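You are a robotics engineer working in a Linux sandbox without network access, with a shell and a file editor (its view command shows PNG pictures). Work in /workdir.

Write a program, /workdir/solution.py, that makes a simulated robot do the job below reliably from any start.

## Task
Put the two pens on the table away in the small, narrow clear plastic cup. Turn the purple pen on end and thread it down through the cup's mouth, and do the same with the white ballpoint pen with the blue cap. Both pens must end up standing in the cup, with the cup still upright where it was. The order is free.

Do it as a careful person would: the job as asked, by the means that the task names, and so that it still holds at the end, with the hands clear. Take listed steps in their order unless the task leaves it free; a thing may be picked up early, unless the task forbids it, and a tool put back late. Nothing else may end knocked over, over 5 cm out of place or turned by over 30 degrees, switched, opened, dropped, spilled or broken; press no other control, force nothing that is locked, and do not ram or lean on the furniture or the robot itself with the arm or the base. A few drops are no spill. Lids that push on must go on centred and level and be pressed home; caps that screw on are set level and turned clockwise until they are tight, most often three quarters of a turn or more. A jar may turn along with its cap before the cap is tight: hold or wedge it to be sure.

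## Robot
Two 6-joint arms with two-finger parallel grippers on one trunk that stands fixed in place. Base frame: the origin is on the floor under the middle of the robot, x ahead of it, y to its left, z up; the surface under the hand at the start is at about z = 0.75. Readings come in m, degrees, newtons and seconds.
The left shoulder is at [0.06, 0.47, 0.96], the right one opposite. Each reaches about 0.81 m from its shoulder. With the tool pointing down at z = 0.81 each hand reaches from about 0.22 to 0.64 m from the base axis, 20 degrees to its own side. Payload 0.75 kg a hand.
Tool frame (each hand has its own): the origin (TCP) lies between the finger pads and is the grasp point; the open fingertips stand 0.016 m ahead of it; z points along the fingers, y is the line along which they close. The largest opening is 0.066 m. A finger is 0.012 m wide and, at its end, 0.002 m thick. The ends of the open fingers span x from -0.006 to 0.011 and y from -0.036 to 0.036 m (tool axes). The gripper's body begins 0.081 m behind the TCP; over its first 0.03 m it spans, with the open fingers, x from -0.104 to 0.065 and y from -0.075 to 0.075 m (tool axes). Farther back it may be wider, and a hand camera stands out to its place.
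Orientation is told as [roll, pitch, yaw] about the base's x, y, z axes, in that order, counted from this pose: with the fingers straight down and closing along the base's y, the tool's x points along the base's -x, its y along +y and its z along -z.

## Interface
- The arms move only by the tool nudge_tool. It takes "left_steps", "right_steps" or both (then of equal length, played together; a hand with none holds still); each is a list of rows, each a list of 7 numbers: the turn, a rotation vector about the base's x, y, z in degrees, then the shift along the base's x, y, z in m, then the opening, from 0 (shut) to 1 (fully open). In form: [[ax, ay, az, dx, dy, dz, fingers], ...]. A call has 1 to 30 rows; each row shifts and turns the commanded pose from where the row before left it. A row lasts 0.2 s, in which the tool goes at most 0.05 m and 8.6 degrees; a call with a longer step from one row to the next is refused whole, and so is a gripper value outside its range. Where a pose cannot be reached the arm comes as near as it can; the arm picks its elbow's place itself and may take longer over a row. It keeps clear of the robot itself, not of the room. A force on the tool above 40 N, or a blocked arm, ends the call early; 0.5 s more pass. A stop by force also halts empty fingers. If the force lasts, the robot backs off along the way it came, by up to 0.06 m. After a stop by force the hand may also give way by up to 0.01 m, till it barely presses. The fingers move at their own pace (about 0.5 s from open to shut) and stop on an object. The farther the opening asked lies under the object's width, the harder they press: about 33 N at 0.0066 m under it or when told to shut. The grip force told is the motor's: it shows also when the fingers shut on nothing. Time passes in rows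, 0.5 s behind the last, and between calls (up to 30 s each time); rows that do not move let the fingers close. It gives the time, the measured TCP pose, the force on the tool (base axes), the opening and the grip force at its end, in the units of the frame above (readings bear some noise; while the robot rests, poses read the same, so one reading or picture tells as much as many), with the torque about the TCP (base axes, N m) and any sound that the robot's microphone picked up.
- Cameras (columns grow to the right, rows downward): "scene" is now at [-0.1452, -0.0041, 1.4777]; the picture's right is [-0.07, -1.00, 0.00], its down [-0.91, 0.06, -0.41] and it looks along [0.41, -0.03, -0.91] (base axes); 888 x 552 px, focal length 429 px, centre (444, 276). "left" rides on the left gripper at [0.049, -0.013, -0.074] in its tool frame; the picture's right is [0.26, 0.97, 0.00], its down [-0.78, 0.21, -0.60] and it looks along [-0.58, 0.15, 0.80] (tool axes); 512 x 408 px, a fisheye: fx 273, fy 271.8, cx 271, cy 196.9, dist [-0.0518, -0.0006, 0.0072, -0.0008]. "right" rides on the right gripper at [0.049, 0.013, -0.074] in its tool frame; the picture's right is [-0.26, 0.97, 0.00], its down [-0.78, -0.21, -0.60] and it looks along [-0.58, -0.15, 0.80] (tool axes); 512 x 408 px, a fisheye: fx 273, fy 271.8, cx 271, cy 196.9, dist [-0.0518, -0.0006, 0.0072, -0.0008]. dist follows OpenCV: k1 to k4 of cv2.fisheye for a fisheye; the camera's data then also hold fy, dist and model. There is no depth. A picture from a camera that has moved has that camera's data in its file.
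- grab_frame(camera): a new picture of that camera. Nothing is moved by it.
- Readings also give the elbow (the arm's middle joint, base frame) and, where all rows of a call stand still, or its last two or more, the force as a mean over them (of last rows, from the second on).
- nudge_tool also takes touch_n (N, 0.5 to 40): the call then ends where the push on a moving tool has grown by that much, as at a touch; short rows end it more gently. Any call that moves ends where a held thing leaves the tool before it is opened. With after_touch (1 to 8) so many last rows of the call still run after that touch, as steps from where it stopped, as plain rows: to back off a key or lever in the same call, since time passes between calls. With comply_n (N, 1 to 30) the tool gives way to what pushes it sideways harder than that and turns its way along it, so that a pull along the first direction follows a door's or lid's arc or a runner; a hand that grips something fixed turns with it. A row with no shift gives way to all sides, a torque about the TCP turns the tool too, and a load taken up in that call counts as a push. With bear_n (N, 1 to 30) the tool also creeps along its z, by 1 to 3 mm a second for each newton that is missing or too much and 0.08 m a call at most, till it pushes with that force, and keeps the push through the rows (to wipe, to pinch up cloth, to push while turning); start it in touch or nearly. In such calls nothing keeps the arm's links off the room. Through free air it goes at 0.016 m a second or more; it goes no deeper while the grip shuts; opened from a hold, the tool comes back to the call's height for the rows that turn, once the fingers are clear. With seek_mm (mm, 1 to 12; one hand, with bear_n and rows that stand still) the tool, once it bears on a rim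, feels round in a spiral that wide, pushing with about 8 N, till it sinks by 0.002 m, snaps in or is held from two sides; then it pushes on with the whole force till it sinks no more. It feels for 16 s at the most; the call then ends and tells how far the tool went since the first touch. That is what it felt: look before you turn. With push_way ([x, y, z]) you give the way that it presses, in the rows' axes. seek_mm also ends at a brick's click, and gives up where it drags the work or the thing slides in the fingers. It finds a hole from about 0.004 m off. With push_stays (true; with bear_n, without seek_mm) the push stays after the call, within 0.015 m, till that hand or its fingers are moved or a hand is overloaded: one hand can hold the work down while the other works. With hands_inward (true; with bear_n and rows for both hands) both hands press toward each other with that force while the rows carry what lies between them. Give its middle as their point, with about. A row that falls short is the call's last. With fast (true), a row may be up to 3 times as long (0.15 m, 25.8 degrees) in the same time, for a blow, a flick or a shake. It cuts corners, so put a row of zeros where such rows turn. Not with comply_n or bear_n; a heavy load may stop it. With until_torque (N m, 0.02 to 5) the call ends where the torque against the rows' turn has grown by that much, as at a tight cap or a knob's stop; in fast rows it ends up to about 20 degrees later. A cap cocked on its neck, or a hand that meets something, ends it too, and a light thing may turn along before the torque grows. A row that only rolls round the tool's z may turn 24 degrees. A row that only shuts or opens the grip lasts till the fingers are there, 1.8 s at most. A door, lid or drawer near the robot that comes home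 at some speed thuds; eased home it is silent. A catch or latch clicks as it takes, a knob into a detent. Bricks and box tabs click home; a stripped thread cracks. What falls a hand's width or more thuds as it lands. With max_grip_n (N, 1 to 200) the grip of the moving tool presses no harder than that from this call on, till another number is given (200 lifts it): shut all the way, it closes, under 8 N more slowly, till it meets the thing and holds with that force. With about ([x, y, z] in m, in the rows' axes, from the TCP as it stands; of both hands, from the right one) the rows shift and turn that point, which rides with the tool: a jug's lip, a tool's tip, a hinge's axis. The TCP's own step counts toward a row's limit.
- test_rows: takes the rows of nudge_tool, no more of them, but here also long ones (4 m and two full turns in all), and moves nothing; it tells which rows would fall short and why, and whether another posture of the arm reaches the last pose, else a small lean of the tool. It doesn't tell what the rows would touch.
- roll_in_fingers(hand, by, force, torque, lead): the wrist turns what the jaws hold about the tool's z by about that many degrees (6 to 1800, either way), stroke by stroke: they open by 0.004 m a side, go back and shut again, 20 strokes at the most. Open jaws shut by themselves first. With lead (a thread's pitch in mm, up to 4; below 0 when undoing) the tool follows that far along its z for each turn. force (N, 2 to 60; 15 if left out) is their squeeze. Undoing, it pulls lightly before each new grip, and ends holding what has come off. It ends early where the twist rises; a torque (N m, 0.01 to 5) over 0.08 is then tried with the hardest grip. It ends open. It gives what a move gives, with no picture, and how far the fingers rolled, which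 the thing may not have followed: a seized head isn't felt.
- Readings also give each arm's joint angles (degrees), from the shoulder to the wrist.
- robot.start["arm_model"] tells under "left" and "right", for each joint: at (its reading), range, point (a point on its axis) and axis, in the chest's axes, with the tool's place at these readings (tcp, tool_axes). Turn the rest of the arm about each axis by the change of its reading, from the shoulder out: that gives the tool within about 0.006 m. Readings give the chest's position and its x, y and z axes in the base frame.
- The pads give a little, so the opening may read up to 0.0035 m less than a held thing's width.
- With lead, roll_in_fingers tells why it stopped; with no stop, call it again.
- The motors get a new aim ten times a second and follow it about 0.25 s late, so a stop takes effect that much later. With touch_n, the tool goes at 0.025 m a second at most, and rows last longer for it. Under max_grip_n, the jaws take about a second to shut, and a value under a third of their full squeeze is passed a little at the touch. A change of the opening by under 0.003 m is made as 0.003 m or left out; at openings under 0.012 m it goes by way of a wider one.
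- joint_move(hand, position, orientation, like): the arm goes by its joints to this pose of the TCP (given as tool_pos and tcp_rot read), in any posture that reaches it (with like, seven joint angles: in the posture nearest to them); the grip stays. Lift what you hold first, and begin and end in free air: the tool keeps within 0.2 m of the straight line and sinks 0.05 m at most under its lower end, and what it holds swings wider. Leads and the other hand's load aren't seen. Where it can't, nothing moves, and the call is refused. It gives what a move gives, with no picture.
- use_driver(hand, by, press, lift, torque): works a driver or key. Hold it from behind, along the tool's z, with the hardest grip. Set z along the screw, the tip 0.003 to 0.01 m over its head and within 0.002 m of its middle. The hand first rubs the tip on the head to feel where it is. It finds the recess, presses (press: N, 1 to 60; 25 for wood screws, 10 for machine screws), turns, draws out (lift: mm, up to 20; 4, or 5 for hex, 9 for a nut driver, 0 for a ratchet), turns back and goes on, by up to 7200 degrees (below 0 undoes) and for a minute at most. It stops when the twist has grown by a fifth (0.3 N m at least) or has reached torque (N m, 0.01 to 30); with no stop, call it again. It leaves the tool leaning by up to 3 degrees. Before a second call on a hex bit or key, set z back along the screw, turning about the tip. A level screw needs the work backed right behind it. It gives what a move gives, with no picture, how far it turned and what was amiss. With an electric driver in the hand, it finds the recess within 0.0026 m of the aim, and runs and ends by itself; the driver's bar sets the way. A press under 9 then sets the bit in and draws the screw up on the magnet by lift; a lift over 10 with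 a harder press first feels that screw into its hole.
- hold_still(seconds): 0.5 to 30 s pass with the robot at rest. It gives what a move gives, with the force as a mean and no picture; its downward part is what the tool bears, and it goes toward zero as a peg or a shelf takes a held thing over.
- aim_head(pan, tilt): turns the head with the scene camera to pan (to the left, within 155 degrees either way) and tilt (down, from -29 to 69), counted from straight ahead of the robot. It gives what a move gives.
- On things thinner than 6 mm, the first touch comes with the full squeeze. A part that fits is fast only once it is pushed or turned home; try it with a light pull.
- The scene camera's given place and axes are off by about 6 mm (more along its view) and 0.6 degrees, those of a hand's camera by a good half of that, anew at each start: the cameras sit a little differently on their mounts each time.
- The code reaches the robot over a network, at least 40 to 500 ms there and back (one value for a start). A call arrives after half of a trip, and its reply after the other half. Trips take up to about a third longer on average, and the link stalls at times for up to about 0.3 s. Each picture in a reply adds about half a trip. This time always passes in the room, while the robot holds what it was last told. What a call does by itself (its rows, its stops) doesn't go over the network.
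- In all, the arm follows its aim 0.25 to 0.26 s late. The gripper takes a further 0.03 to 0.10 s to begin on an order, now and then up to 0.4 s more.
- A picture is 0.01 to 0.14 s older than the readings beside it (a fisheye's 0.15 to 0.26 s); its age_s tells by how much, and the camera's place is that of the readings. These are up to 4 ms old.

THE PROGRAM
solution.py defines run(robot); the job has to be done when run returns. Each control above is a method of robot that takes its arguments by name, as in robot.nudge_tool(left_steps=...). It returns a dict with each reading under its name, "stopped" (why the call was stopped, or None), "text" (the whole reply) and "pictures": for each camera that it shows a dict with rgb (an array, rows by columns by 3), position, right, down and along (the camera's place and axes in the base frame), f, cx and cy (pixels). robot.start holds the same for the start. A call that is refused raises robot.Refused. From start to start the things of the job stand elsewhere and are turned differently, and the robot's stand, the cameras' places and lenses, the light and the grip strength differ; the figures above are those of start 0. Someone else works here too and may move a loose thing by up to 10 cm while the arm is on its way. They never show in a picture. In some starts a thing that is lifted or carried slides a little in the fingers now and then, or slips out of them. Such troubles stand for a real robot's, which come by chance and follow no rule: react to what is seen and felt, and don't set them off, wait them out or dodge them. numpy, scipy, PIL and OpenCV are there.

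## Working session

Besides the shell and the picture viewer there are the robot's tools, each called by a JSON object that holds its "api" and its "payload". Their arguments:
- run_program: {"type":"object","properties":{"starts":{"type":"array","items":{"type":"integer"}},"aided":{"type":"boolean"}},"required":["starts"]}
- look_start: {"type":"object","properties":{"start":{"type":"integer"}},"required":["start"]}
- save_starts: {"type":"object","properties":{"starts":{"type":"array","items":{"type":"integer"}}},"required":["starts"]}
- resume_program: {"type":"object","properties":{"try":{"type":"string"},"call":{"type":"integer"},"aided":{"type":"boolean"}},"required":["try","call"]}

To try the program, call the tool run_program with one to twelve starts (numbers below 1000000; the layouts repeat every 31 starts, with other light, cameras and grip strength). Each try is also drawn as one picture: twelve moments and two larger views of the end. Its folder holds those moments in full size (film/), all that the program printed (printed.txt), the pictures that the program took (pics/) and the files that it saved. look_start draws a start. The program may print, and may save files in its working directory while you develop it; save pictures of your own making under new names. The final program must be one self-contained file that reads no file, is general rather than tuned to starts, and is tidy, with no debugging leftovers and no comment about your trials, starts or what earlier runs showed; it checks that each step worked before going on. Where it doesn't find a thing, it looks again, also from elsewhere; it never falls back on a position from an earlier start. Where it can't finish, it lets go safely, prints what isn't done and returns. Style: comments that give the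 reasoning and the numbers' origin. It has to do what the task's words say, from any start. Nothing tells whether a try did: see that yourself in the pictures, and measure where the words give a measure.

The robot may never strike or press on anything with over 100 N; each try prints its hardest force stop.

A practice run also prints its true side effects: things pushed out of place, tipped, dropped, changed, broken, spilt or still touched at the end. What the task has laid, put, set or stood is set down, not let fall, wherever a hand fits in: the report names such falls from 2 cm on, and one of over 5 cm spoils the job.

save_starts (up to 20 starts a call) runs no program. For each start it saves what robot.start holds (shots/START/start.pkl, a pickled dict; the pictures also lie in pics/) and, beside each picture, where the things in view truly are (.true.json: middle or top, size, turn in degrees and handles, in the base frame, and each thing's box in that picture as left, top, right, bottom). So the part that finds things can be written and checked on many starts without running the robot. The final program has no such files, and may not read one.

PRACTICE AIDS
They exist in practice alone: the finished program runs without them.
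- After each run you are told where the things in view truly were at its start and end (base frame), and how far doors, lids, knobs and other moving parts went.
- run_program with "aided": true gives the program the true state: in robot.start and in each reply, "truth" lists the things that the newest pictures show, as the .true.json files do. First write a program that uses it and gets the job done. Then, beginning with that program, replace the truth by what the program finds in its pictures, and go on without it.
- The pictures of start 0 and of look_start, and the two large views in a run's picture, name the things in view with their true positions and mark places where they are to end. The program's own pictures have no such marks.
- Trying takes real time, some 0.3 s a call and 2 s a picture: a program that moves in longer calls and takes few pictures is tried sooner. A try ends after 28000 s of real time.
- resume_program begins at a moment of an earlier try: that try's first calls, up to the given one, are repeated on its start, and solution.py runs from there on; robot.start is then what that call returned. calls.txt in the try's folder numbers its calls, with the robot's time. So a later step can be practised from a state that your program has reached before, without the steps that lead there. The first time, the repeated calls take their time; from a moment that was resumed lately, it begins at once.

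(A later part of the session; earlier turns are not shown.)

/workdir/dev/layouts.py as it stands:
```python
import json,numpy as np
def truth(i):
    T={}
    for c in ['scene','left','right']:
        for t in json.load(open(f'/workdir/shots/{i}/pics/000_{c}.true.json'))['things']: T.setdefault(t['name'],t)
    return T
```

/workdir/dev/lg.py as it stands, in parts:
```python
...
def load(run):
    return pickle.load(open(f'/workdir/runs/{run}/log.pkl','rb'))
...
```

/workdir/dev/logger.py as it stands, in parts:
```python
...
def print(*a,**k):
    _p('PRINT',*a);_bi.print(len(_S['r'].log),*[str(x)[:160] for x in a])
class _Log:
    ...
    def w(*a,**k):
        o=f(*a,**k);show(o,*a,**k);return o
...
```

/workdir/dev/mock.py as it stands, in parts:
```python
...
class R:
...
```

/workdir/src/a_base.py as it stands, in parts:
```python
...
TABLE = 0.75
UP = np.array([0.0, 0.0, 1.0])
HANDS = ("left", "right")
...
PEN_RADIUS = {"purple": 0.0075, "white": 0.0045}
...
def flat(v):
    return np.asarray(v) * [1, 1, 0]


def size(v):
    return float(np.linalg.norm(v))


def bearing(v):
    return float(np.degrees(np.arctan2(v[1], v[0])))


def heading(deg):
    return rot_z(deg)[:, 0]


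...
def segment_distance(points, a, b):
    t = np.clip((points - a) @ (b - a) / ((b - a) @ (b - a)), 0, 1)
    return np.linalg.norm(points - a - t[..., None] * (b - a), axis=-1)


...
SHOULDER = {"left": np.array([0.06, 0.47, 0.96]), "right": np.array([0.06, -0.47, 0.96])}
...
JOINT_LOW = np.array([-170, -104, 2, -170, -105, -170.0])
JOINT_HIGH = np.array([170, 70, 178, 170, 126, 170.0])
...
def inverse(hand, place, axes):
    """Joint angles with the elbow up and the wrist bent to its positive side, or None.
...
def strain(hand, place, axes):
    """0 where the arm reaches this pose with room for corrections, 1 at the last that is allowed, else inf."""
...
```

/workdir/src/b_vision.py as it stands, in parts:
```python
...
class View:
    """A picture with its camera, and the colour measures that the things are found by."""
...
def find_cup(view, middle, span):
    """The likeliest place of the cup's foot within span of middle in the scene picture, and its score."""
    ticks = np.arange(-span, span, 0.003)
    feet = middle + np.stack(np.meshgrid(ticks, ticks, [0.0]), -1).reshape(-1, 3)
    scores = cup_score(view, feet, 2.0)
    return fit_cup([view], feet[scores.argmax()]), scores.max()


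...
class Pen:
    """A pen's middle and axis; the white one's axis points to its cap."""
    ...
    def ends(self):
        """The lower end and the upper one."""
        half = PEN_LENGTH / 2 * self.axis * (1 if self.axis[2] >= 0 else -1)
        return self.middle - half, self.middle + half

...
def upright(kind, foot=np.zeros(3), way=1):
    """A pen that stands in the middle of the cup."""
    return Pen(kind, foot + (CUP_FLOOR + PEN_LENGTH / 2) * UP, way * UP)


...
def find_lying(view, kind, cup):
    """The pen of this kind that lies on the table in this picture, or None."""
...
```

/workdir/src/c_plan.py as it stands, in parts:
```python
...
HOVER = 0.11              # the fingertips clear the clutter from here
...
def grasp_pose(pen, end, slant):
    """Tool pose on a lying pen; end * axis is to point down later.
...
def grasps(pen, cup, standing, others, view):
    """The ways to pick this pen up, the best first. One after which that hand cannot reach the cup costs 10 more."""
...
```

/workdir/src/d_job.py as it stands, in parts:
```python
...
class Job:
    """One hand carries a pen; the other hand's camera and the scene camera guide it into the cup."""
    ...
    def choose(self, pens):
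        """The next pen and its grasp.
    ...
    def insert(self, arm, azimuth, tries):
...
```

```bash
cd /workdir && cat src/b_vision.py
```

```text
# ---------------------------------------------------------------- pictures
class View:
    """A picture with its camera, and the colour measures that the things are found by."""

    def __init__(self, picture):
        self.lens = picture
        self.position = np.array(picture["position"], float)
        u, _, vt = np.linalg.svd(np.column_stack([picture[k] for k in ("right", "down", "along")]))
        self.axes = u @ vt
        rgb = picture["rgb"].astype(np.float32)
        red, green, blue = cv2.split(cv2.GaussianBlur(rgb, (0, 0), 0.6))

        def excess(a, b):  # ratios hold in any light; the 20 calms the grain in the dark
            return (a - b) / (a + b + 20)

        self.warm = excess(red, blue)       # wood has 0.3 to 0.5; the cup's grey walls take some away
        self.red = np.log(red + 20)
        self.wood = 2 * self.warm + 0.7 * self.red
        self.purple = np.minimum(excess(blue, green), excess(red, green))
        self.blue = np.minimum(excess(blue, red), 2 * np.minimum(excess(blue, green), excess(green, red) + 0.1))
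        self.white = np.log(np.minimum(np.minimum(red, green), blue) + 20)
        self.light = np.log(green + 20)
        # The robot is dark and has no colour; so has the rim of the fisheye's picture.
        top = np.maximum(np.maximum(red, green), blue)
        self.hidden = ((top < 0.42 * np.median(top[self.warm > 0.15]) + 10) & (np.abs(self.warm) < 0.14)
                       & (self.purple < 0.08)).astype(np.float32)

    def moved(self, shift, twist):
        other = copy.copy(self)
        other.position, other.axes = self.position + shift, turn(twist) @ self.axes
        return other

    def bend(self, angle):
        return angle * np.polyval([*self.lens["dist"][::-1], 1.0], angle ** 2)

    def project(self, points):
        v = (points - self.position) @ self.axes
        if self.lens.get("model") == "fisheye":
            r = np.maximum(np.hypot(v[..., 0], v[..., 1]), 1e-9)
            scale = self.bend(np.minimum(np.arctan2(r, v[..., 2]), 1.6)) / r
        else:
            scale = 1 / np.maximum(v[..., 2], 1e-6)
        focal = [self.lens["f"], self.lens.get("fy", self.lens["f"])]
        return v[..., :2] * scale[..., None] * focal + [self.lens["cx"], self.lens["cy"]]

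    def on_level(self, pixels, height):
        """Where the rays through these pixels meet the level plane at this height."""
        m = (pixels - [self.lens["cx"], self.lens["cy"]]) / [self.lens["f"], self.lens.get("fy", self.lens["f"])]
        r = np.maximum(np.linalg.norm(m, axis=-1, keepdims=True), 1e-9)
        angle = np.arctan(r)
        if self.lens.get("model") == "fisheye":
            angles = np.linspace(0, 1.6, 400)
            angle = np.interp(r, self.bend(angles), angles)
        rays = np.concatenate([m / r * np.sin(angle), np.cos(angle)], -1) @ self.axes.T
        return self.position + rays * (height - self.position[2]) / np.minimum(rays[..., 2:], -1e-6)

    def pixel_size(self, point):
        return size(point - self.position) / self.lens["f"]

    def bare(self):
        """1 where the picture shows plain wood: warm in colour and without sharp edges."""
        rough = cv2.morphologyEx(self.light, cv2.MORPH_GRADIENT, np.ones((3, 3)))
        return ((self.warm > 0.12) & (rough < 0.14) & (self.purple < 0.05)).astype(np.float32)


def sample(image, pixels, outside=0.0):
    """The image's values at these pixels, of any array shape."""
    order = [pixels[..., 1] - 0.5, pixels[..., 0] - 0.5]  # a pixel's middle lies at its index + 0.5
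    return ndimage.map_coordinates(image, order, order=1, cval=outside)


# ---------------------------------------------------------------- the cup
def cup_outline(view, foot, count):
    """Pixels and outward normals of the cup's outline: foot, far rim, two sides and near rim, count of each."""
    foot = foot[..., None, :]
    to_eye = view.position - foot
    near = unit(flat(to_eye))
    across = np.cross(UP, near)
    # The cone's sides are seen where its surface is tangent to the line of sight.
    slope = (CUP_RIM - CUP_FOOT) / CUP_HEIGHT
    edge = np.arccos(np.minimum(0.97, (CUP_FOOT + slope * to_eye[..., 2]) / np.linalg.norm(flat(to_eye), axis=-1)))
    steps, ones = (np.arange(count) + 0.5) / count, np.ones(count)
    near_arc, far_arc = edge * (2 * steps - 1), edge + 2 * (np.pi - edge) * steps
    angles = np.concatenate([near_arc, far_arc, edge * ones, -edge * ones, near_arc], -1)
    heights = CUP_HEIGHT * np.concatenate([0 * ones, ones, steps, steps, ones])[:, None]
    outward = np.cos(angles)[..., None] * near + np.sin(angles)[..., None] * across
    points = foot + heights * UP + (CUP_FOOT + slope * heights) * outward
    tangents = np.cross(UP, outward)
    sides = np.s_[..., 2 * count:4 * count, :]
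    tangents[sides] = UP + slope * outward[sides]
    pixels = view.project(points)
    normals = unit(view.project(points + 1e-4 * tangents) - pixels)[..., ::-1] * [1, -1]
    normals *= np.sign(np.sum(normals * (view.project(points + 1e-4 * outward) - pixels), -1, keepdims=True))
    return pixels, normals


def cup_edge(view, pixels, normals, reach):
    """0 to 1: how much the picture looks like the cup's edge here. Inside, the wood looks duller."""
    inner, outer = pixels - reach * normals, pixels + reach * normals
    step = np.maximum(sample(view.wood, outer) - sample(view.wood, inner) - 0.03, 0)
    as_light = np.clip(3 - np.abs(sample(view.light, inner) - sample(view.light, outer)) / 0.2, 0, 1)
    return step / (step + 0.12) * as_light * (sample(view.purple, inner) < 0.08)


def cup_score(view, foot, reach):
    """0 to 1; high only where foot, rim and both sides show, and even wood lies round the lower half."""
    pixels, normals = cup_outline(view, foot, 10)
    parts = cup_edge(view, pixels, normals, reach).reshape(*foot.shape[:-1], 5, 10).mean(-1)[..., :4]
    score = np.exp(np.log(parts + [0.02, 0.2, 0.05, 0.05]) @ [0.3, 0.2, 0.25, 0.25])
    low = np.r_[0:10, 20:26, 30:36]
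    for side in (-1.5, 3):
        ring = pixels[..., low, :] + side * reach * normals[..., low, :]
        for image, usual in ((view.warm, 0.08), (view.light, 0.25)):
            values = sample(image, ring)
            score *= np.mean(1 / (1 + ((values - np.median(values, -1)[..., None]) / usual) ** 4), -1) ** 0.7
    return score * np.clip(np.median(sample(view.warm, ring), -1) / 0.1, 0, 1)


def cup_marks(view, foot, reach):
    """The outline's pixels as found within reach of the expected ones, with normals and weights.

    The walls take away red right from their outer edge on, and the rim is a thin pale line."""
    pixels, normals = cup_outline(view, foot, 24)
    offsets = np.linspace(-reach, reach, 41)

    def beside(image, by):
        return sample(image, pixels[:, None] + (offsets[:, None] + by) * normals[:, None])

    edge = beside(view.red, 1.2) - beside(view.red, -1.2) + 0.3 * (beside(view.warm, 1.2) - beside(view.warm, -1.2))
    line = 3 * (beside(view.white, 0) - np.maximum(beside(view.white, 1.8), beside(view.white, -1.8)))
    marks = np.where(np.repeat([False, True, False, False, True], 24)[:, None], line, edge).clip(0)
    peaks = (marks - 0.8 * marks.max(1, keepdims=True)).clip(0) + 1e-9
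    # The robot and the pens have edges of their own.
    clear = np.all([beside(image, 0).max(1) < 0.1 for image in (view.hidden, view.purple, view.blue)], 0)
    found = pixels + normals * (peaks @ offsets / peaks.sum(1))[:, None]
    return found, normals, clear * marks.max(1) / (marks.max(1) + 0.1)


def fit_outline(model, x, reach):
    """Fits the outline to the pictures. model(x) gives (views, foot); x counts in standard deviations."""
    for reach in (reach, 0.6 * reach, 2, 1.5):
        views, foot = model(x)
        marks = [cup_marks(view, foot, reach) for view in views]

        def misses(x):
            views, foot = model(x)
            return np.concatenate([0.7 * x] + [  # by the arctan, stray marks count little
                weights * np.arctan(3 / reach * np.sum((cup_outline(view, foot, 24)[0] - found) * normals, -1))
                for view, (found, normals, weights) in zip(views, marks)])

        x = least_squares(misses, x, max_nfev=20).x
    return model(x)


def fit_cup(views, foot):
    return fit_outline(lambda x: (views, foot + 0.005 * np.append(x, 0)), np.zeros(2), 3)[1]


def find_cup(view, middle, span):
    """The likeliest place of the cup's foot within span of middle in the scene picture, and its score."""
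    ticks = np.arange(-span, span, 0.003)
    feet = middle + np.stack(np.meshgrid(ticks, ticks, [0.0]), -1).reshape(-1, 3)
    scores = cup_score(view, feet, 2.0)
    return fit_cup([view], feet[scores.argmax()]), scores.max()


def anchor(view, foot):
    """A hand camera's view, with its pose mended so that the cup stands at foot, and the cup's score.

    The readings give that pose only to some 0.015 m and 4 degrees; from the mended one,
    what is near the cup is measured against the cup itself."""
    sight = unit(foot - view.position)
    across = unit(np.cross(sight, UP))
    ticks = np.arange(-0.06, 0.06, 0.003)
    grid = np.stack(np.meshgrid(ticks, ticks, [-0.02, 0, 0.02]), -1).reshape(-1, 3)
    feet = foot + grid @ [across, np.cross(across, sight), sight]
    rolls = (-5, 0, 5)
    scores = np.array([cup_score(view.moved(0, roll * sight), feet, 3.0) for roll in rolls])
    k, best = np.unravel_index(scores.argmax(), scores.shape)
    seen = feet[best] - view.position
    shift = (size(foot - view.position) - size(seen)) * sight
    twist = rotvec(swing(seen, sight) @ turn(rolls[k] * sight))
    (mended,), _ = fit_outline(lambda x: ([view.moved(0.015 * x[:3], 4 * x[3:])], foot),
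                               np.append(shift / 0.015, twist / 4), 6)
    return mended, cup_score(mended, foot, 2.5)


# ---------------------------------------------------------------- the pens
MARK_STEP = 0.003  # a pen's middle line is marked about once in two pixels


class Pen:
    """A pen's middle and axis; the white one's axis points to its cap."""

    def __init__(self, kind, middle, axis):
        self.kind, self.middle, self.axis = kind, middle, unit(axis)
        self.radius = PEN_RADIUS[kind]

    def ends(self):
        """The lower end and the upper one."""
        half = PEN_LENGTH / 2 * self.axis * (1 if self.axis[2] >= 0 else -1)
        return self.middle - half, self.middle + half

    def out_of(self, place, axes):
        """This pen, given in the axes of a tool with this pose, in the base frame."""
        return Pen(self.kind, place + axes @ self.middle, axes @ self.axis)

    def into(self, place, axes):
        return Pen(self.kind, axes.T @ (self.middle - place), axes.T @ self.axis)

    def colours(self, eye):
        """Which colour runs from where to where along the axis, as seen from eye."""
        sight = self.middle - eye
        # Seen at a slant, the near surface shows shifted against the axis, and the ends bulge.
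        slant = np.clip(self.radius * (self.axis @ sight) / size(np.cross(self.axis, sight)), -0.006, 0.006)
        end, collar = PEN_LENGTH / 2 + 0.7 * abs(slant), PEN_LENGTH / 2 - CAP_LENGTH + slant
        return {"purple": (-end, end)} if self.kind == "purple" else {"blue": (collar, end), "white": (-end, collar)}


def upright(kind, foot=np.zeros(3), way=1):
    """A pen that stands in the middle of the cup."""
    return Pen(kind, foot + (CUP_FLOOR + PEN_LENGTH / 2) * UP, way * UP)


def bar(view, colour, pixels, radius, blur, resting):
    """Two measures, 0 to 1, over a strip of pixels: a bar of this colour has its middle here,
    and the colour itself is here. radius and blur count in the strip's columns."""
    values = sample(getattr(view, colour), pixels)
    if colour == "white":
        warm = np.abs(sample(view.warm, pixels))
        fits = np.clip((0.3 - warm) / 0.1, 0, 1) * (1 - sample(view.hidden, pixels))
        # In the hand's shade the barrel is no lighter than wood, only less warm. But so is the cup's wall.
        values = values if resting else values - 1.5 * warm
        # The purple pen has a pale pink fringe, which would stand out against it like a white bar.
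        pink = np.clip(sample(view.purple, pixels) / 0.04, 0, 1)
        fits, values = fits * (1 - pink), values + pink * (np.median(values) + 0.2 - values).clip(0)
    else:
        fits = np.clip((values - 0.03) / 0.06, 0, 1)
        values = np.clip(values, 0, 0.25) * 4

    def beside(columns):
        return ndimage.shift(values, (0, columns), order=1, mode="nearest")

    inner, outer = max(radius - blur, 0.3 * radius), radius + blur
    # Both edges have to show; the border of something wide has only one.
    step = np.sqrt((beside(inner) - beside(outer)).clip(0) * (beside(-inner) - beside(-outer)).clip(0))
    strength = ndimage.uniform_filter1d(fits, int(2 * inner) | 1, axis=1) * 1.25 * step / (step + 0.25)
    return strength, strength if colour == "white" else fits


def trace(view, pen, reach, lean, resting):
    """Looks for the pen within reach (m) and lean (degrees) of where it is expected.

    Returns how much of each colour shows (m), and what the view tells, as rows (normal, s, point, sigma):
    the pen's axis, at s from its middle, lies in the plane through point."""
    along_step, side_step = 0.001, 0.0005
    across = unit(np.cross(pen.axis, pen.middle - view.position))
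    steepest = np.tan(np.radians(lean))
    n, m = int((PEN_LENGTH / 2 + reach) / along_step) + 8, int((reach + 0.09 * steepest + 0.015) / side_step)
    s, u = np.arange(-n, n + 1) * along_step, np.arange(-m, m + 1) * side_step
    shifts = np.flatnonzero(np.abs(s) <= reach)
    # The picture is drawn anew on a plane through the pen: there a pen is a straight bar of its true size.
    pixels = view.project(pen.middle + s[:, None, None] * pen.axis + u[:, None] * across)
    pixel = view.pixel_size(pen.middle)
    other_pen = sample(view.blue if pen.kind == "purple" else view.purple, pixels) > 0.1
    shows = 1 - np.maximum(sample(view.hidden, pixels, 1.0), other_pen)
    runs = pen.colours(view.position)
    blur = max(1.3 * pixel, 0.0013)  # the lens's, or from close by the shading on the round barrel
    bars = {colour: bar(view, colour, pixels, pen.radius / side_step, blur / side_step, resting) for colour in runs}

    def votes(slope, which):
        """For each shift along and across, the votes of a pen with this slope."""
        k = slope * along_step / side_step
        # A place at the rim of the search needs 3 votes more; each millimetre of pen gives up to one.
        total = -3 * ((s[shifts, None] ** 2 + u ** 2) / reach ** 2 + (slope / steepest) ** 2)
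        total -= 1e3 * (np.abs(u) > reach)
        for colour, (start, end) in runs.items():
            # A missing colour speaks against a place, unless something hides it. White may vanish in glare.
            found = bars[colour][which]
            vote = 0.5 * (found - 0.3 * shows) if colour == "white" else found - 0.45 * shows
            summed = cv2.warpAffine(vote, np.array([[1, -k, k * n], [0, 1, 0]]), vote.shape[::-1]).cumsum(0)
            total = total + summed[shifts + round(end / along_step)] - summed[shifts + round(start / along_step)]
        return total

    slope = max(np.linspace(-steepest, steepest, 2 * int(lean / 0.6) + 1), key=lambda slope: votes(slope, 0).max())
    column = votes(slope, 0).max(0).argmax()
    profile = votes(slope, 1)[:, column]
    chance = np.exp(profile - profile.max())
    shift = np.average(s[shifts], weights=chance)
    doubt = np.sqrt(np.average((s[shifts] - shift) ** 2, weights=chance))

    def ray(along, side):
        return unit(pen.middle + along * pen.axis + side * across - view.position)

    axis, to_middle = unit(pen.axis + slope * across), ray(shift, u[column] + slope * shift)
    rows = [(unit(axis - (axis @ to_middle) * to_middle), 0.0, view.position, 2 * pixel + doubt)]
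    seen = dict.fromkeys(runs, 0.0)
    for colour, (start, end) in runs.items():
        marks, within = [], np.flatnonzero((s > shift + start + MARK_STEP) & (s < shift + end - MARK_STEP))
        for i in within[::round(MARK_STEP / along_step)]:
            near = bars[colour][0][i] * (np.abs(u - u[column] - slope * s[i]) < 0.001 + 1.5 * pixel)
            if near.max() > 0.3:
                side = np.average(u, weights=(near - 0.7 * near.max()).clip(0))
                normal = unit(np.cross(axis, ray(s[i], side)))
                marks.append((normal, s[i] - shift, view.position, 1.5 * pixel / near.max()))
        if len(marks) >= 6:  # fewer may be glints or grain
            rows += marks
            seen[colour] = MARK_STEP * len(marks)
    return seen, rows


def fuse(expected, rows, doubt, resting):
    """The pen that fits these rows best, each end held to the expected one with that doubt (m).

    The lower end of a resting pen keeps its height; so do both ends if it lies."""
    half = PEN_LENGTH / 2
    for s, normal in itertools.product((-half, half), np.eye(3)):
        supported = resting and normal[2] and s * expected.axis[2] < 0.01
        rows = rows + [(normal, s, expected.middle + s * expected.axis, 1e-5 if supported else doubt)]
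    matrix = np.array([np.concatenate([normal, s * normal]) / sigma for normal, s, _, sigma in rows])
    wanted = np.array([normal @ point / sigma for normal, _, point, sigma in rows])
    axis = expected.axis
    for _ in range(3):  # the last row keeps the axis of unit length
        x = np.linalg.lstsq(np.vstack([matrix, np.r_[0, 0, 0, 1e4 * axis]]), np.append(wanted, 1e4), rcond=None)[0]
        axis = unit(x[3:])
    return Pen(expected.kind, x[:3], axis)


def measure(views, expected, reach, lean, resting=False):
    """The pen near the expected one, and for each view that shows it, how much of each colour (m).

    Behind a held pen lies the room, with white bars of its own: there a view counts only if it shows the cap."""
    pen = expected
    for share in (1.0, 0.5, 0.25):  # each round searches closer round the result of the last
        traces = [trace(view, pen, max(reach * share, 0.008), max(lean * share, 5), resting) for view in views]
        good = [(seen, rows) for seen, rows in traces if sum(seen.values()) and (resting or seen.get("blue", 1))]
        pen = fuse(expected, [row for _, rows in good for row in rows], reach, resting)
    return pen, [seen for seen, _ in good]


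def find_lying(view, kind, cup):
    """The pen of this kind that lies on the table in this picture, or None."""
    mask = (view.purple if kind == "purple" else view.blue) > 0.12  # the pens have 0.3 or more, wood under 0
    count, labels = cv2.connectedComponents(mask.astype(np.uint8))
    best, most = None, 0.6 * PEN_LENGTH
    for label in np.flatnonzero(np.bincount(labels.ravel())[1:] >= 12) + 1:
        points = view.on_level(np.argwhere(labels == label)[:, ::-1] + 0.5, TABLE + PEN_RADIUS[kind])
        middle = points.mean(0)
        _, spread, axes = np.linalg.svd(points - middle, full_matrices=False)
        length, width = spread[:2] * np.sqrt(12 / len(points))
        # A streak of about a cap's or a pen's size, within the arms' reach.
        if not (0.1 < middle[0] < 0.9 and abs(middle[1]) < 0.65 and 0.02 < length < 0.2 and width < 0.03):
            continue
        for axis in [axes[0]] if kind == "purple" else [axes[0], -axes[0]]:
            behind = 0.0 if kind == "purple" else (PEN_LENGTH - CAP_LENGTH) / 2
            pen, seen = measure([view], Pen(kind, middle - behind * axis, axis), 0.025, 20, resting=True)
            # A pen in the cup looks like one that lies behind it and points at its foot.
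            in_cup = segment_distance(cup, pen.middle - 0.11 * pen.axis, pen.middle + 0.11 * pen.axis) < CUP_RIM and (
                (pen.middle - cup) @ flat(cup - view.position) > 0)
            if seen and sum(seen[0].values()) > most and min(seen[0].values()) > 0.02 and not in_cup:
                best, most = pen, sum(seen[0].values())
    return best


def find_standing(views, last, cup):
    """This pen as it now stands in the cup, or None. Both are counted from the cup's foot.

    One view is enough: in the other one, the second pen may hide it."""
    # A pen that leans right across the cup is 22 degrees off upright, its middle 0.017 m off the cup's.
    searches = [(upright(last.kind, cup, way), 0.024, 30) for way in ((1,) if last.kind == "purple" else (1, -1))]
    best, most = None, 0.0
    for expected, reach, lean in searches + [(last.out_of(cup, np.eye(3)), 0.008, 8)]:
        pen = measure(views, expected, reach, lean, resting=True)[0]
        # Only the upper half counts, since a strip of the cup's wall can pass for the white barrel.
        shown = [MARK_STEP * sum(s * pen.axis[2] > 0 for _, s, _, _ in trace(view, pen, 0.008, 5, True)[1])
                 for view in views]
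        pen.middle = pen.middle - cup
        inside = max(size(flat(pen.middle)), size(flat(pen.ends()[0]))) < CUP_RIM
        # Over half of that upper half has to show; a later search has to do better by more than two marks.
        if inside and max(shown) > 0.042 and sum(shown) > most + 2 * MARK_STEP:
            best, most = pen, sum(shown)
    return best
```

```bash
cd /workdir && cat > /tmp/a126.py <<'E'
import glob,pickle,sys
for f in sorted(glob.glob('/workdir/src/[abcd]_*.py')): exec(compile(open(f).read(),f,'exec'))
np.set_printoptions(precision=3,suppress=True,linewidth=200)
st,log=pickle.load(open('runs/016_start126/log.pkl','rb'))
for i in (3,60):
    n,tag,kw,o=log[i];print(n,tag,kw)
    v=View(o['pictures']['scene'])
    cup,sc=find_cup(v,np.array([.48,0,TABLE]),.32);print(cup,sc)
    pens={k:find_lying(v,k,cup) for k in PEN_RADIUS}
    for k,p in pens.items():
        if p is None: print(k,None);continue
        print(k,p.middle,p.axis,segment_distance(cup,*p.ends()))
        print(' empty',grasps(p,cup,[],[q for q in pens.values() if q and q is not p],v)[:4])
        print(' filled',grasps(p,cup,[upright('white')],[],v)[:4])
    from PIL import Image
    Image.fromarray(o['pictures']['scene']['rgb']).save(f'/tmp/s{i}.png')
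a=np.hstack([np.array(Image.open(f'/tmp/s{i}.png'))[150:450,250:650] for i in (3,60)])
Image.fromarray(a).resize((1600,600),Image.LANCZOS).save('pics/a.png')
E
python3 /tmp/a126.py
```

```text
grab_frame _run_code/survey {'camera': 'scene'}
[ 0.366 -0.006  0.75 ] 0.6788652216397112
purple [ 0.449 -0.131  0.758] [-0.83  -0.558  0.   ] 0.14980316095829715
 empty []
 filled []
white [0.42  0.096 0.754] [ 0.988  0.157 -0.   ] 0.09304922939162291
 empty [Grasp(cost=np.float32(1.4136586), hand='left', end=-1, slant=5), Grasp(cost=np.float64(1.550700701199569), hand='left', end=1, slant=28), Grasp(cost=np.float32(1.5580212), hand='left', end=-1, slant=10), Grasp(cost=np.float64(1.558670865550351), hand='left', end=1, slant=18)]
 filled [Grasp(cost=np.float64(2.8136192557847988), hand='left', end=-1, slant=5), Grasp(cost=np.float64(2.9042276283331034), hand='left', end=-1, slant=10)]
grab_frame _run_code/survey {'camera': 'scene'}
[ 0.367 -0.006  0.75 ] 0.6631588850459667
purple [ 0.449 -0.131  0.758] [-0.83  -0.557  0.   ] 0.14966463061691462
 empty []
 filled []
white None
```

View /workdir/pics/a.png

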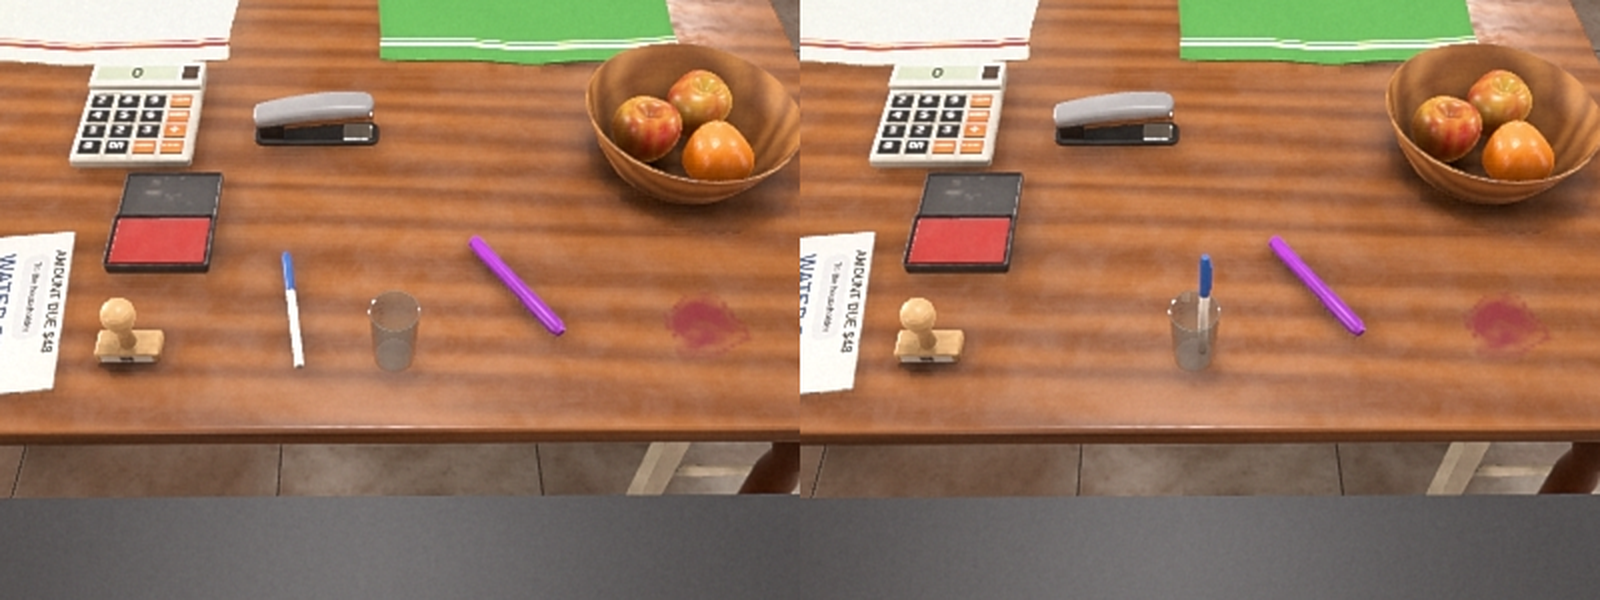

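```bash
cd /workdir && cat > /tmp/a126b.py <<'E'
import glob,pickle,sys
for f in sorted(glob.glob('/workdir/src/[abcd]_*.py')): exec(compile(open(f).read(),f,'exec'))
np.set_printoptions(precision=1,suppress=True,linewidth=200)
JL=JOINT_LOW.copy();JH=JOINT_HIGH.copy()
p=Pen('purple',np.array([.449,-.131,.7575]),np.array([-.83,-.558,0]))
for hand,end,slant in itertools.product(HANDS,(1,-1),(-10,0,5,10,18,28)):
    pl,ax=grasp_pose(p,end,slant)
    JOINT_LOW[:]=-400;JOINT_HIGH[:]=400
    qs=[inverse(hand,pl+h*UP,ax) for h in (0,HOVER)]
    JOINT_LOW[:]=JL;JOINT_HIGH[:]=JH
    print(hand,end,slant,qs,['%.3f'%size(pl+h*UP-.2*ax[:,2]-SHOULDER[hand]) for h in (0,HOVER)],[strain(hand,pl+h*UP,ax) for h in (0,HOVER)])
st=pickle.load(open('shots/2/start.pkl','rb'))
print(st['arm_model']['right'])
E
python3 /tmp/a126b.py
```

```text
left 1 -10 [None, None] ['0.716', '0.725'] [inf, inf]
left 1 0 [None, None] ['0.717', '0.726'] [inf, inf]
left 1 5 [None, None] ['0.718', '0.727'] [inf, inf]
left 1 10 [None, None] ['0.720', '0.729'] [inf, inf]
left 1 18 [None, None] ['0.724', '0.731'] [inf, inf]
left 1 28 [None, None] ['0.730', '0.735'] [inf, inf]
left -1 -10 [None, None] ['0.716', '0.725'] [inf, inf]
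left -1 0 [None, None] ['0.719', '0.728'] [inf, inf]
left -1 5 [None, None] ['0.721', '0.730'] [inf, inf]
left -1 10 [None, None] ['0.723', '0.732'] [inf, inf]
left -1 18 [None, None] ['0.728', '0.736'] [inf, inf]
left -1 28 [None, None] ['0.735', '0.741'] [inf, inf]
right 1 -10 [array([40.8, 50.3, 68. , -1.5, 51.7,  7.8]), array([40.8, 41.1, 63.1, -1.3, 65.9,  7.4])] ['0.533', '0.545'] [0, 0.008430064330737844]
right 1 0 [array([40.4, 58.4, 51.2, -0. , 70.5,  6.5]), array([40.4, 50.9, 44.1, -0. , 84.9,  6.5])] ['0.570', '0.581'] [0.2903615750131549, 0.5637815082170761]
right 1 5 [array([40.2, 64.3, 39.3,  0.6, 81.3,  6.2]), array([40.2, 59. , 28.6,  0.6, 97.3,  6.3])] ['0.588', '0.599'] [np.float64(0.7724351284348016), inf]
right 1 10 [None, None] ['0.606', '0.616'] [inf, inf]
right 1 18 [None, None] ['0.634', '0.643'] [inf, inf]
right 1 28 [None, None] ['0.668', '0.675'] [inf, inf]
right -1 -10 [array([  41.3,   44.1,   80.5,    1.4,   65.3, -173.3]), array([  41.3,   33.8,   76.2,    1.3,   79.9, -172.9])] ['0.499', '0.511'] [inf, inf]
right -1 0 [array([  41.9,   38.2,   91.8,    0. ,   50. , -172. ]), array([  41.9,   26.9,   87.5,    0. ,   65.5, -172. ])] ['0.462', '0.477'] [inf, inf]
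right -1 5 [array([  42.2,   35.7,   97. ,   -1.1,   42.4, -170.9]), array([  42.2,   23.9,   92.8,   -0.8,   58.3, -171.3])] ['0.444', '0.459'] [inf, inf]
right -1 10 [array([  42.6,   33.6,  101.9,   -2.6,   34.7, -169.3]), array([  42.6,   21.1,   97.9,   -1.9,   51.1, -170.2])] ['0.426', '0.441'] [inf, inf]
right -1 18 [array([  43.2,   30.9,  109.2,   -7.6,   22.3, -164.1]), array([  43.2,   17.2,  105.7,   -4.5,   39.5, -167.7])] ['0.398', '0.412'] [np.float64(0.7515025773114609), inf]
right -1 28 [array([  44.1,   29.2,  117.2,  -38.8,    7.6, -132.5]), array([  44.1,   13.5,  114.6,  -11.4,   24.7, -160.6])] ['0.365', '0.376'] [inf, np.float64(0.37861648241731555)]
{'at': [50.33, 7.85, 0.0, 80.84, -0.03, 92.01, 50.22], 'range': [[-175.0, 175.0], [-104.0, 70.0], [0.0, 0.0], [2.0, 178.0], [-175.0, 175.0], [-105.0, 126.0], [-175.0, 175.0]], 'point': [[0.06, -0.47, -0.0481], [0.06, -0.47, 0.0], [0.06, -0.47, 0.0], [0.1238, -0.393, 0.2891], [0.2515, -0.2391, 0.2936], [0.3153, -0.1622, 0.2959], [0.3145, -0.1632, 0.1911]], 'axis': [[0.0, 0.0, 1.0], [-0.7697, 0.6384, 0.0], [0.0, 0.0, 0.0], [-0.7697, 0.6384, 0.0], [0.6382, 0.7695, 0.0228], [-0.7697, 0.6384, -0.0006], [-0.0074, -0.0099, -0.9999]], 'slides': [False, False, False, False, False, False, False], 'tcp': [0.3139, -0.1642, 0.0962], 'tool_axes': [[-1.0, -0.0011, 0.0066], [-0.0012, 1.0, -0.0099], [-0.0066, -0.0099, -0.9999]]}
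```

```bash
cd /workdir && cat > /tmp/dist.py <<'E'
import sys;sys.path.insert(0,'dev')
from mock import *
np.set_printoptions(precision=3,suppress=True,linewidth=200)
for i in range(31):
    r=R(i);p,w=r.pens['purple'],r.pens['white']
    print(i,r.cup[:2],p.middle[:2],'%4.0f'%bearing(p.axis),w.middle[:2],'%4.0f'%bearing(w.axis),'cup-p %.3f cup-w %.3f p-w %.3f'%(segment_distance(r.cup,*p.ends()),segment_distance(r.cup,*w.ends()),segment_distance(np.linspace(*p.ends(),30),*w.ends()).min()))
E
python3 /tmp/dist.py
```

```text
0 [0.347 0.021] [0.432 0.001]   95 [0.37  0.139]  -20 cup-p 0.083 cup-w 0.119 p-w 0.043
1 [0.523 0.035] [ 0.331 -0.114]  170 [0.454 0.113]    0 cup-p 0.202 cup-w 0.078 p-w 0.232
2 [ 0.364 -0.009] [ 0.446 -0.136] -147 [0.42  0.094]    9 cup-p 0.151 cup-w 0.093 p-w 0.202
3 [ 0.503 -0.042] [ 0.397 -0.237] -136 [0.452 0.141] -152 cup-p 0.154 cup-w 0.186 p-w 0.300
4 [ 0.488 -0.009] [ 0.355 -0.13 ]  149 [0.562 0.193] -100 cup-p 0.172 cup-w 0.144 p-w 0.316
5 [0.569 0.004] [ 0.475 -0.003] -117 [0.404 0.211]   -8 cup-p 0.081 cup-w 0.218 p-w 0.143
6 [0.591 0.002] [ 0.479 -0.088]   12 [0.35  0.033]  141 cup-p 0.086 cup-w 0.185 p-w 0.089
7 [ 0.536 -0.024] [0.372 0.01 ]  -88 [0.375 0.183]  -70 cup-p 0.163 cup-w 0.195 p-w 0.044
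8 [0.336 0.103] [ 0.454 -0.129] -166 [ 0.396 -0.002]   23 cup-p 0.254 cup-w 0.120 p-w 0.128
9 [0.579 0.028] [ 0.559 -0.208]  130 [0.426 0.24 ]  141 cup-p 0.192 cup-w 0.192 p-w 0.348
10 [0.487 0.016] [ 0.495 -0.08 ]  160 [0.473 0.133]  -18 cup-p 0.088 cup-w 0.107 p-w 0.193
11 [ 0.556 -0.024] [ 0.376 -0.292]   18 [0.461 0.071] -176 cup-p 0.270 cup-w 0.103 p-w 0.339
12 [0.451 0.111] [ 0.499 -0.14 ]   -8 [0.474 0.176]  180 cup-p 0.242 cup-w 0.065 p-w 0.306
13 [ 0.532 -0.05 ] [ 0.348 -0.048]  -67 [0.45  0.129]   14 cup-p 0.169 cup-w 0.194 p-w 0.110
14 [ 0.447 -0.078] [ 0.318 -0.077]  116 [0.331 0.15 ]  169 cup-p 0.116 cup-w 0.219 p-w 0.167
15 [ 0.569 -0.033] [ 0.415 -0.146]  -50 [0.399 0.09 ]  174 cup-p 0.191 cup-w 0.151 p-w 0.183
16 [0.585 0.049] [ 0.361 -0.077]   37 [0.357 0.165] -156 cup-p 0.186 cup-w 0.218 p-w 0.206
17 [0.411 0.112] [ 0.388 -0.233]  -29 [0.323 0.033]  175 cup-p 0.322 cup-w 0.087 p-w 0.230
18 [ 0.497 -0.019] [ 0.392 -0.211]  156 [0.408 0.012]  109 cup-p 0.218 cup-w 0.074 p-w 0.157
19 [0.391 0.02 ] [ 0.339 -0.15 ] -155 [0.34  0.146]   54 cup-p 0.140 cup-w 0.115 p-w 0.233
20 [0.489 0.012] [ 0.523 -0.089]   -4 [0.531 0.204] -120 cup-p 0.099 cup-w 0.129 p-w 0.228
21 [0.544 0.076] [ 0.344 -0.147] -143 [0.352 0.037]   84 cup-p 0.229 cup-w 0.187 p-w 0.089
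22 [ 0.607 -0.112] [ 0.41 -0.17]  -51 [0.41  0.063]  112 cup-p 0.190 cup-w 0.201 p-w 0.131
23 [ 0.369 -0.115] [ 0.526 -0.178]    8 [0.479 0.004]   86 cup-p 0.112 cup-w 0.115 p-w 0.116
24 [ 0.364 -0.075] [ 0.512 -0.08 ]  163 [0.476 0.079]  150 cup-p 0.081 cup-w 0.189 p-w 0.125
25 [0.524 0.113] [ 0.321 -0.073]  117 [0.397 0.134]  -36 cup-p 0.265 cup-w 0.072 p-w 0.179
26 [ 0.372 -0.005] [ 0.417 -0.123]   65 [0.324 0.166]  117 cup-p 0.092 cup-w 0.108 p-w 0.183
27 [0.611 0.005] [ 0.332 -0.24 ]   45 [0.496 0.124]    7 cup-p 0.299 cup-w 0.135 p-w 0.307
28 [0.521 0.091] [ 0.37  -0.052]  119 [0.338 0.174]  -42 cup-p 0.202 cup-w 0.134 p-w 0.128
29 [0.597 0.052] [ 0.415 -0.258]   23 [0.344 0.112]   27 cup-p 0.304 cup-w 0.210 p-w 0.363
30 [ 0.354 -0.081] [ 0.34  -0.261]  -53 [0.485 0.129]  -27 cup-p 0.135 cup-w 0.247 p-w 0.382
```

```bash
cd /workdir && cat > dev/mc.py <<'E'
"""planning-level Monte Carlo: python3 dev/mc.py seed n [moved]"""
import sys;sys.path.insert(0,'/workdir/dev')
import mock
from mock import *
def layout(rng,moved=0.0):
    def mv():
        return flat(heading(rng.uniform(0,360))*moved*np.sqrt(rng.uniform()))
    while True:
        who=rng.integers(3)
        cup=np.array([rng.uniform(.33,.62),rng.uniform(-.12,.12),.75])+mv()*(who==0)
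        p=Pen('purple',np.array([rng.uniform(.31,.57),rng.uniform(-.3,.02),.7575])+mv()*(who==1),heading(rng.uniform(0,360)))
        w=Pen('white',np.array([rng.uniform(.31,.57),rng.uniform(-.01,.25),.7545])+mv()*(who==2),heading(rng.uniform(0,360)))
        if min(segment_distance(cup,*p.ends()),segment_distance(cup,*w.ends()))>.058 and segment_distance(np.linspace(*p.ends(),30),*w.ends()).min()>.035: return cup,p,w
if __name__=='__main__':
    seed,n=int(sys.argv[1]),int(sys.argv[2]);moved=float(sys.argv[3]) if sys.argv[3:] else 0
    rng=np.random.default_rng(seed);r=R(2);j=Job(r)
    st,log=pickle.load(open('/workdir/runs/016_start126/log.pkl','rb'));j.scene=View(log[3][3]['pictures']['scene'])
    C=collections.Counter();np.set_printoptions(precision=3)
    for i in range(n):
        cup,p,w=layout(rng,moved);j.cup=cup;j.put_in={};res=[]
        try:
            pen,g=j.choose([p,w]);res.append(g)
            j.put_in={pen.kind:upright(pen.kind)};o=w if pen is p else p
            pen,g=j.choose([o]);res.append(g)
        except Trouble:
            o=p if not res else o
            why='reach' if not grasps(o,np.array([5,5,.75]),[],[],j.scene) else 'cup'
            C['none '+why]+=1;print(i,'none',why,len(res),cup[:2],o.kind,o.middle[:2],round(bearing(o.axis)),'%.3f'%segment_distance(cup,*o.ends()));continue
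        C['regrasp' if max(g.cost for g in res)>=10 else 'direct']+=1
        for g in res: C['slant %d'%g.slant]+=1
    print(sorted(C.items()))
E
(time python3 dev/mc.py 1 150 > /tmp/mc1.txt) 2>&1 | grep real & python3 dev/mc.py 2 150 0.1 > /tmp/mc2.txt; wait; cat /tmp/mc1.txt /tmp/mc2.txt
```

```text
real	0m26.026s
4 none reach 1 [0.452 0.04 ] purple [ 0.528 -0.068] 132 0.061
10 none reach 1 [0.608 0.109] purple [0.53 0.  ] 130 0.130
24 none reach 1 [ 0.618 -0.11 ] white [0.515 0.121] -33 0.195
26 none reach 1 [0.493 0.097] purple [ 0.553 -0.111] 37 0.203
31 none reach 1 [ 0.499 -0.103] white [0.563 0.175] -121 0.217
35 none reach 1 [ 0.48  -0.059] purple [ 0.532 -0.024] -53 0.063
38 none reach 1 [0.367 0.114] purple [0.553 0.007] -129 0.212
39 none reach 1 [0.333 0.033] white [0.513 0.021] -43 0.132
41 none reach 1 [0.497 0.118] purple [ 0.558 -0.086] 125 0.146
42 none reach 1 [ 0.392 -0.044] white [0.549 0.056] -34 0.171
49 none reach 1 [ 0.592 -0.053] white [0.54  0.232] 151 0.250
56 none cup 1 [ 0.374 -0.113] purple [ 0.445 -0.048] 176 0.070
57 none cup 0 [ 0.416 -0.043] purple [ 0.505 -0.05 ] 37 0.059
74 none cup 1 [0.374 0.093] white [0.512 0.099] -176 0.066
81 none reach 1 [0.332 0.118] white [0.569 0.123] -127 0.201
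84 none reach 1 [0.341 0.04 ] purple [ 0.485 -0.114] 44 0.211
87 none reach 1 [0.37  0.079] white [0.458 0.091] 142 0.064
92 none cup 1 [ 0.394 -0.007] white [0.444 0.076] -162 0.065
107 none reach 1 [0.602 0.01 ] white [0.494 0.122] 144 0.085
112 none cup 0 [0.481 0.061] purple [ 0.563 -0.042] 172 0.094
142 none cup 0 [0.417 0.059] purple [ 0.552 -0.018] -36 0.084
[('direct', 125), ('none cup', 6), ('none reach', 15), ('regrasp', 4), ('slant 10', 205), ('slant 18', 27), ('slant 28', 16), ('slant 5', 10)]
11 none reach 0 [ 0.379 -0.083] purple [0.617 0.005] -144 0.184
16 none reach 1 [ 0.473 -0.044] purple [ 0.539 -0.005] -37 0.071
25 none reach 1 [ 0.352 -0.083] purple [ 0.547 -0.264] -154 0.250
40 none reach 1 [ 0.431 -0.067] white [0.522 0.128] -38 0.210
43 none cup 1 [0.386 0.086] white [0.566 0.019] -18 0.120
49 none reach 1 [0.638 0.015] purple [ 0.455 -0.117] -142 0.154
68 none reach 1 [ 0.295 -0.077] purple [ 0.494 -0.162] 40 0.195
70 none reach 1 [ 0.526 -0.094] purple [ 0.588 -0.126] 30 0.059
74 none reach 1 [0.349 0.068] white [0.463 0.056] -48 0.078
85 none reach 1 [0.579 0.08 ] purple [ 0.489 -0.088] -135 0.124
98 none reach 1 [ 0.533 -0.032] purple [ 0.646 -0.236] -159 0.231
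117 none reach 1 [ 0.599 -0.077] white [0.483 0.182] -28 0.231
118 none reach 1 [0.428 0.095] white [0.644 0.029] 70 0.226
126 none cup 1 [ 0.41  -0.023] purple [ 0.487 -0.052] -150 0.064
130 none reach 1 [0.448 0.108] white [ 0.529 -0.004] -52 0.065
[('direct', 126), ('none cup', 2), ('none reach', 13), ('regrasp', 9), ('slant 10', 212), ('slant 18', 30), ('slant 28', 20), ('slant 5', 8)]
```

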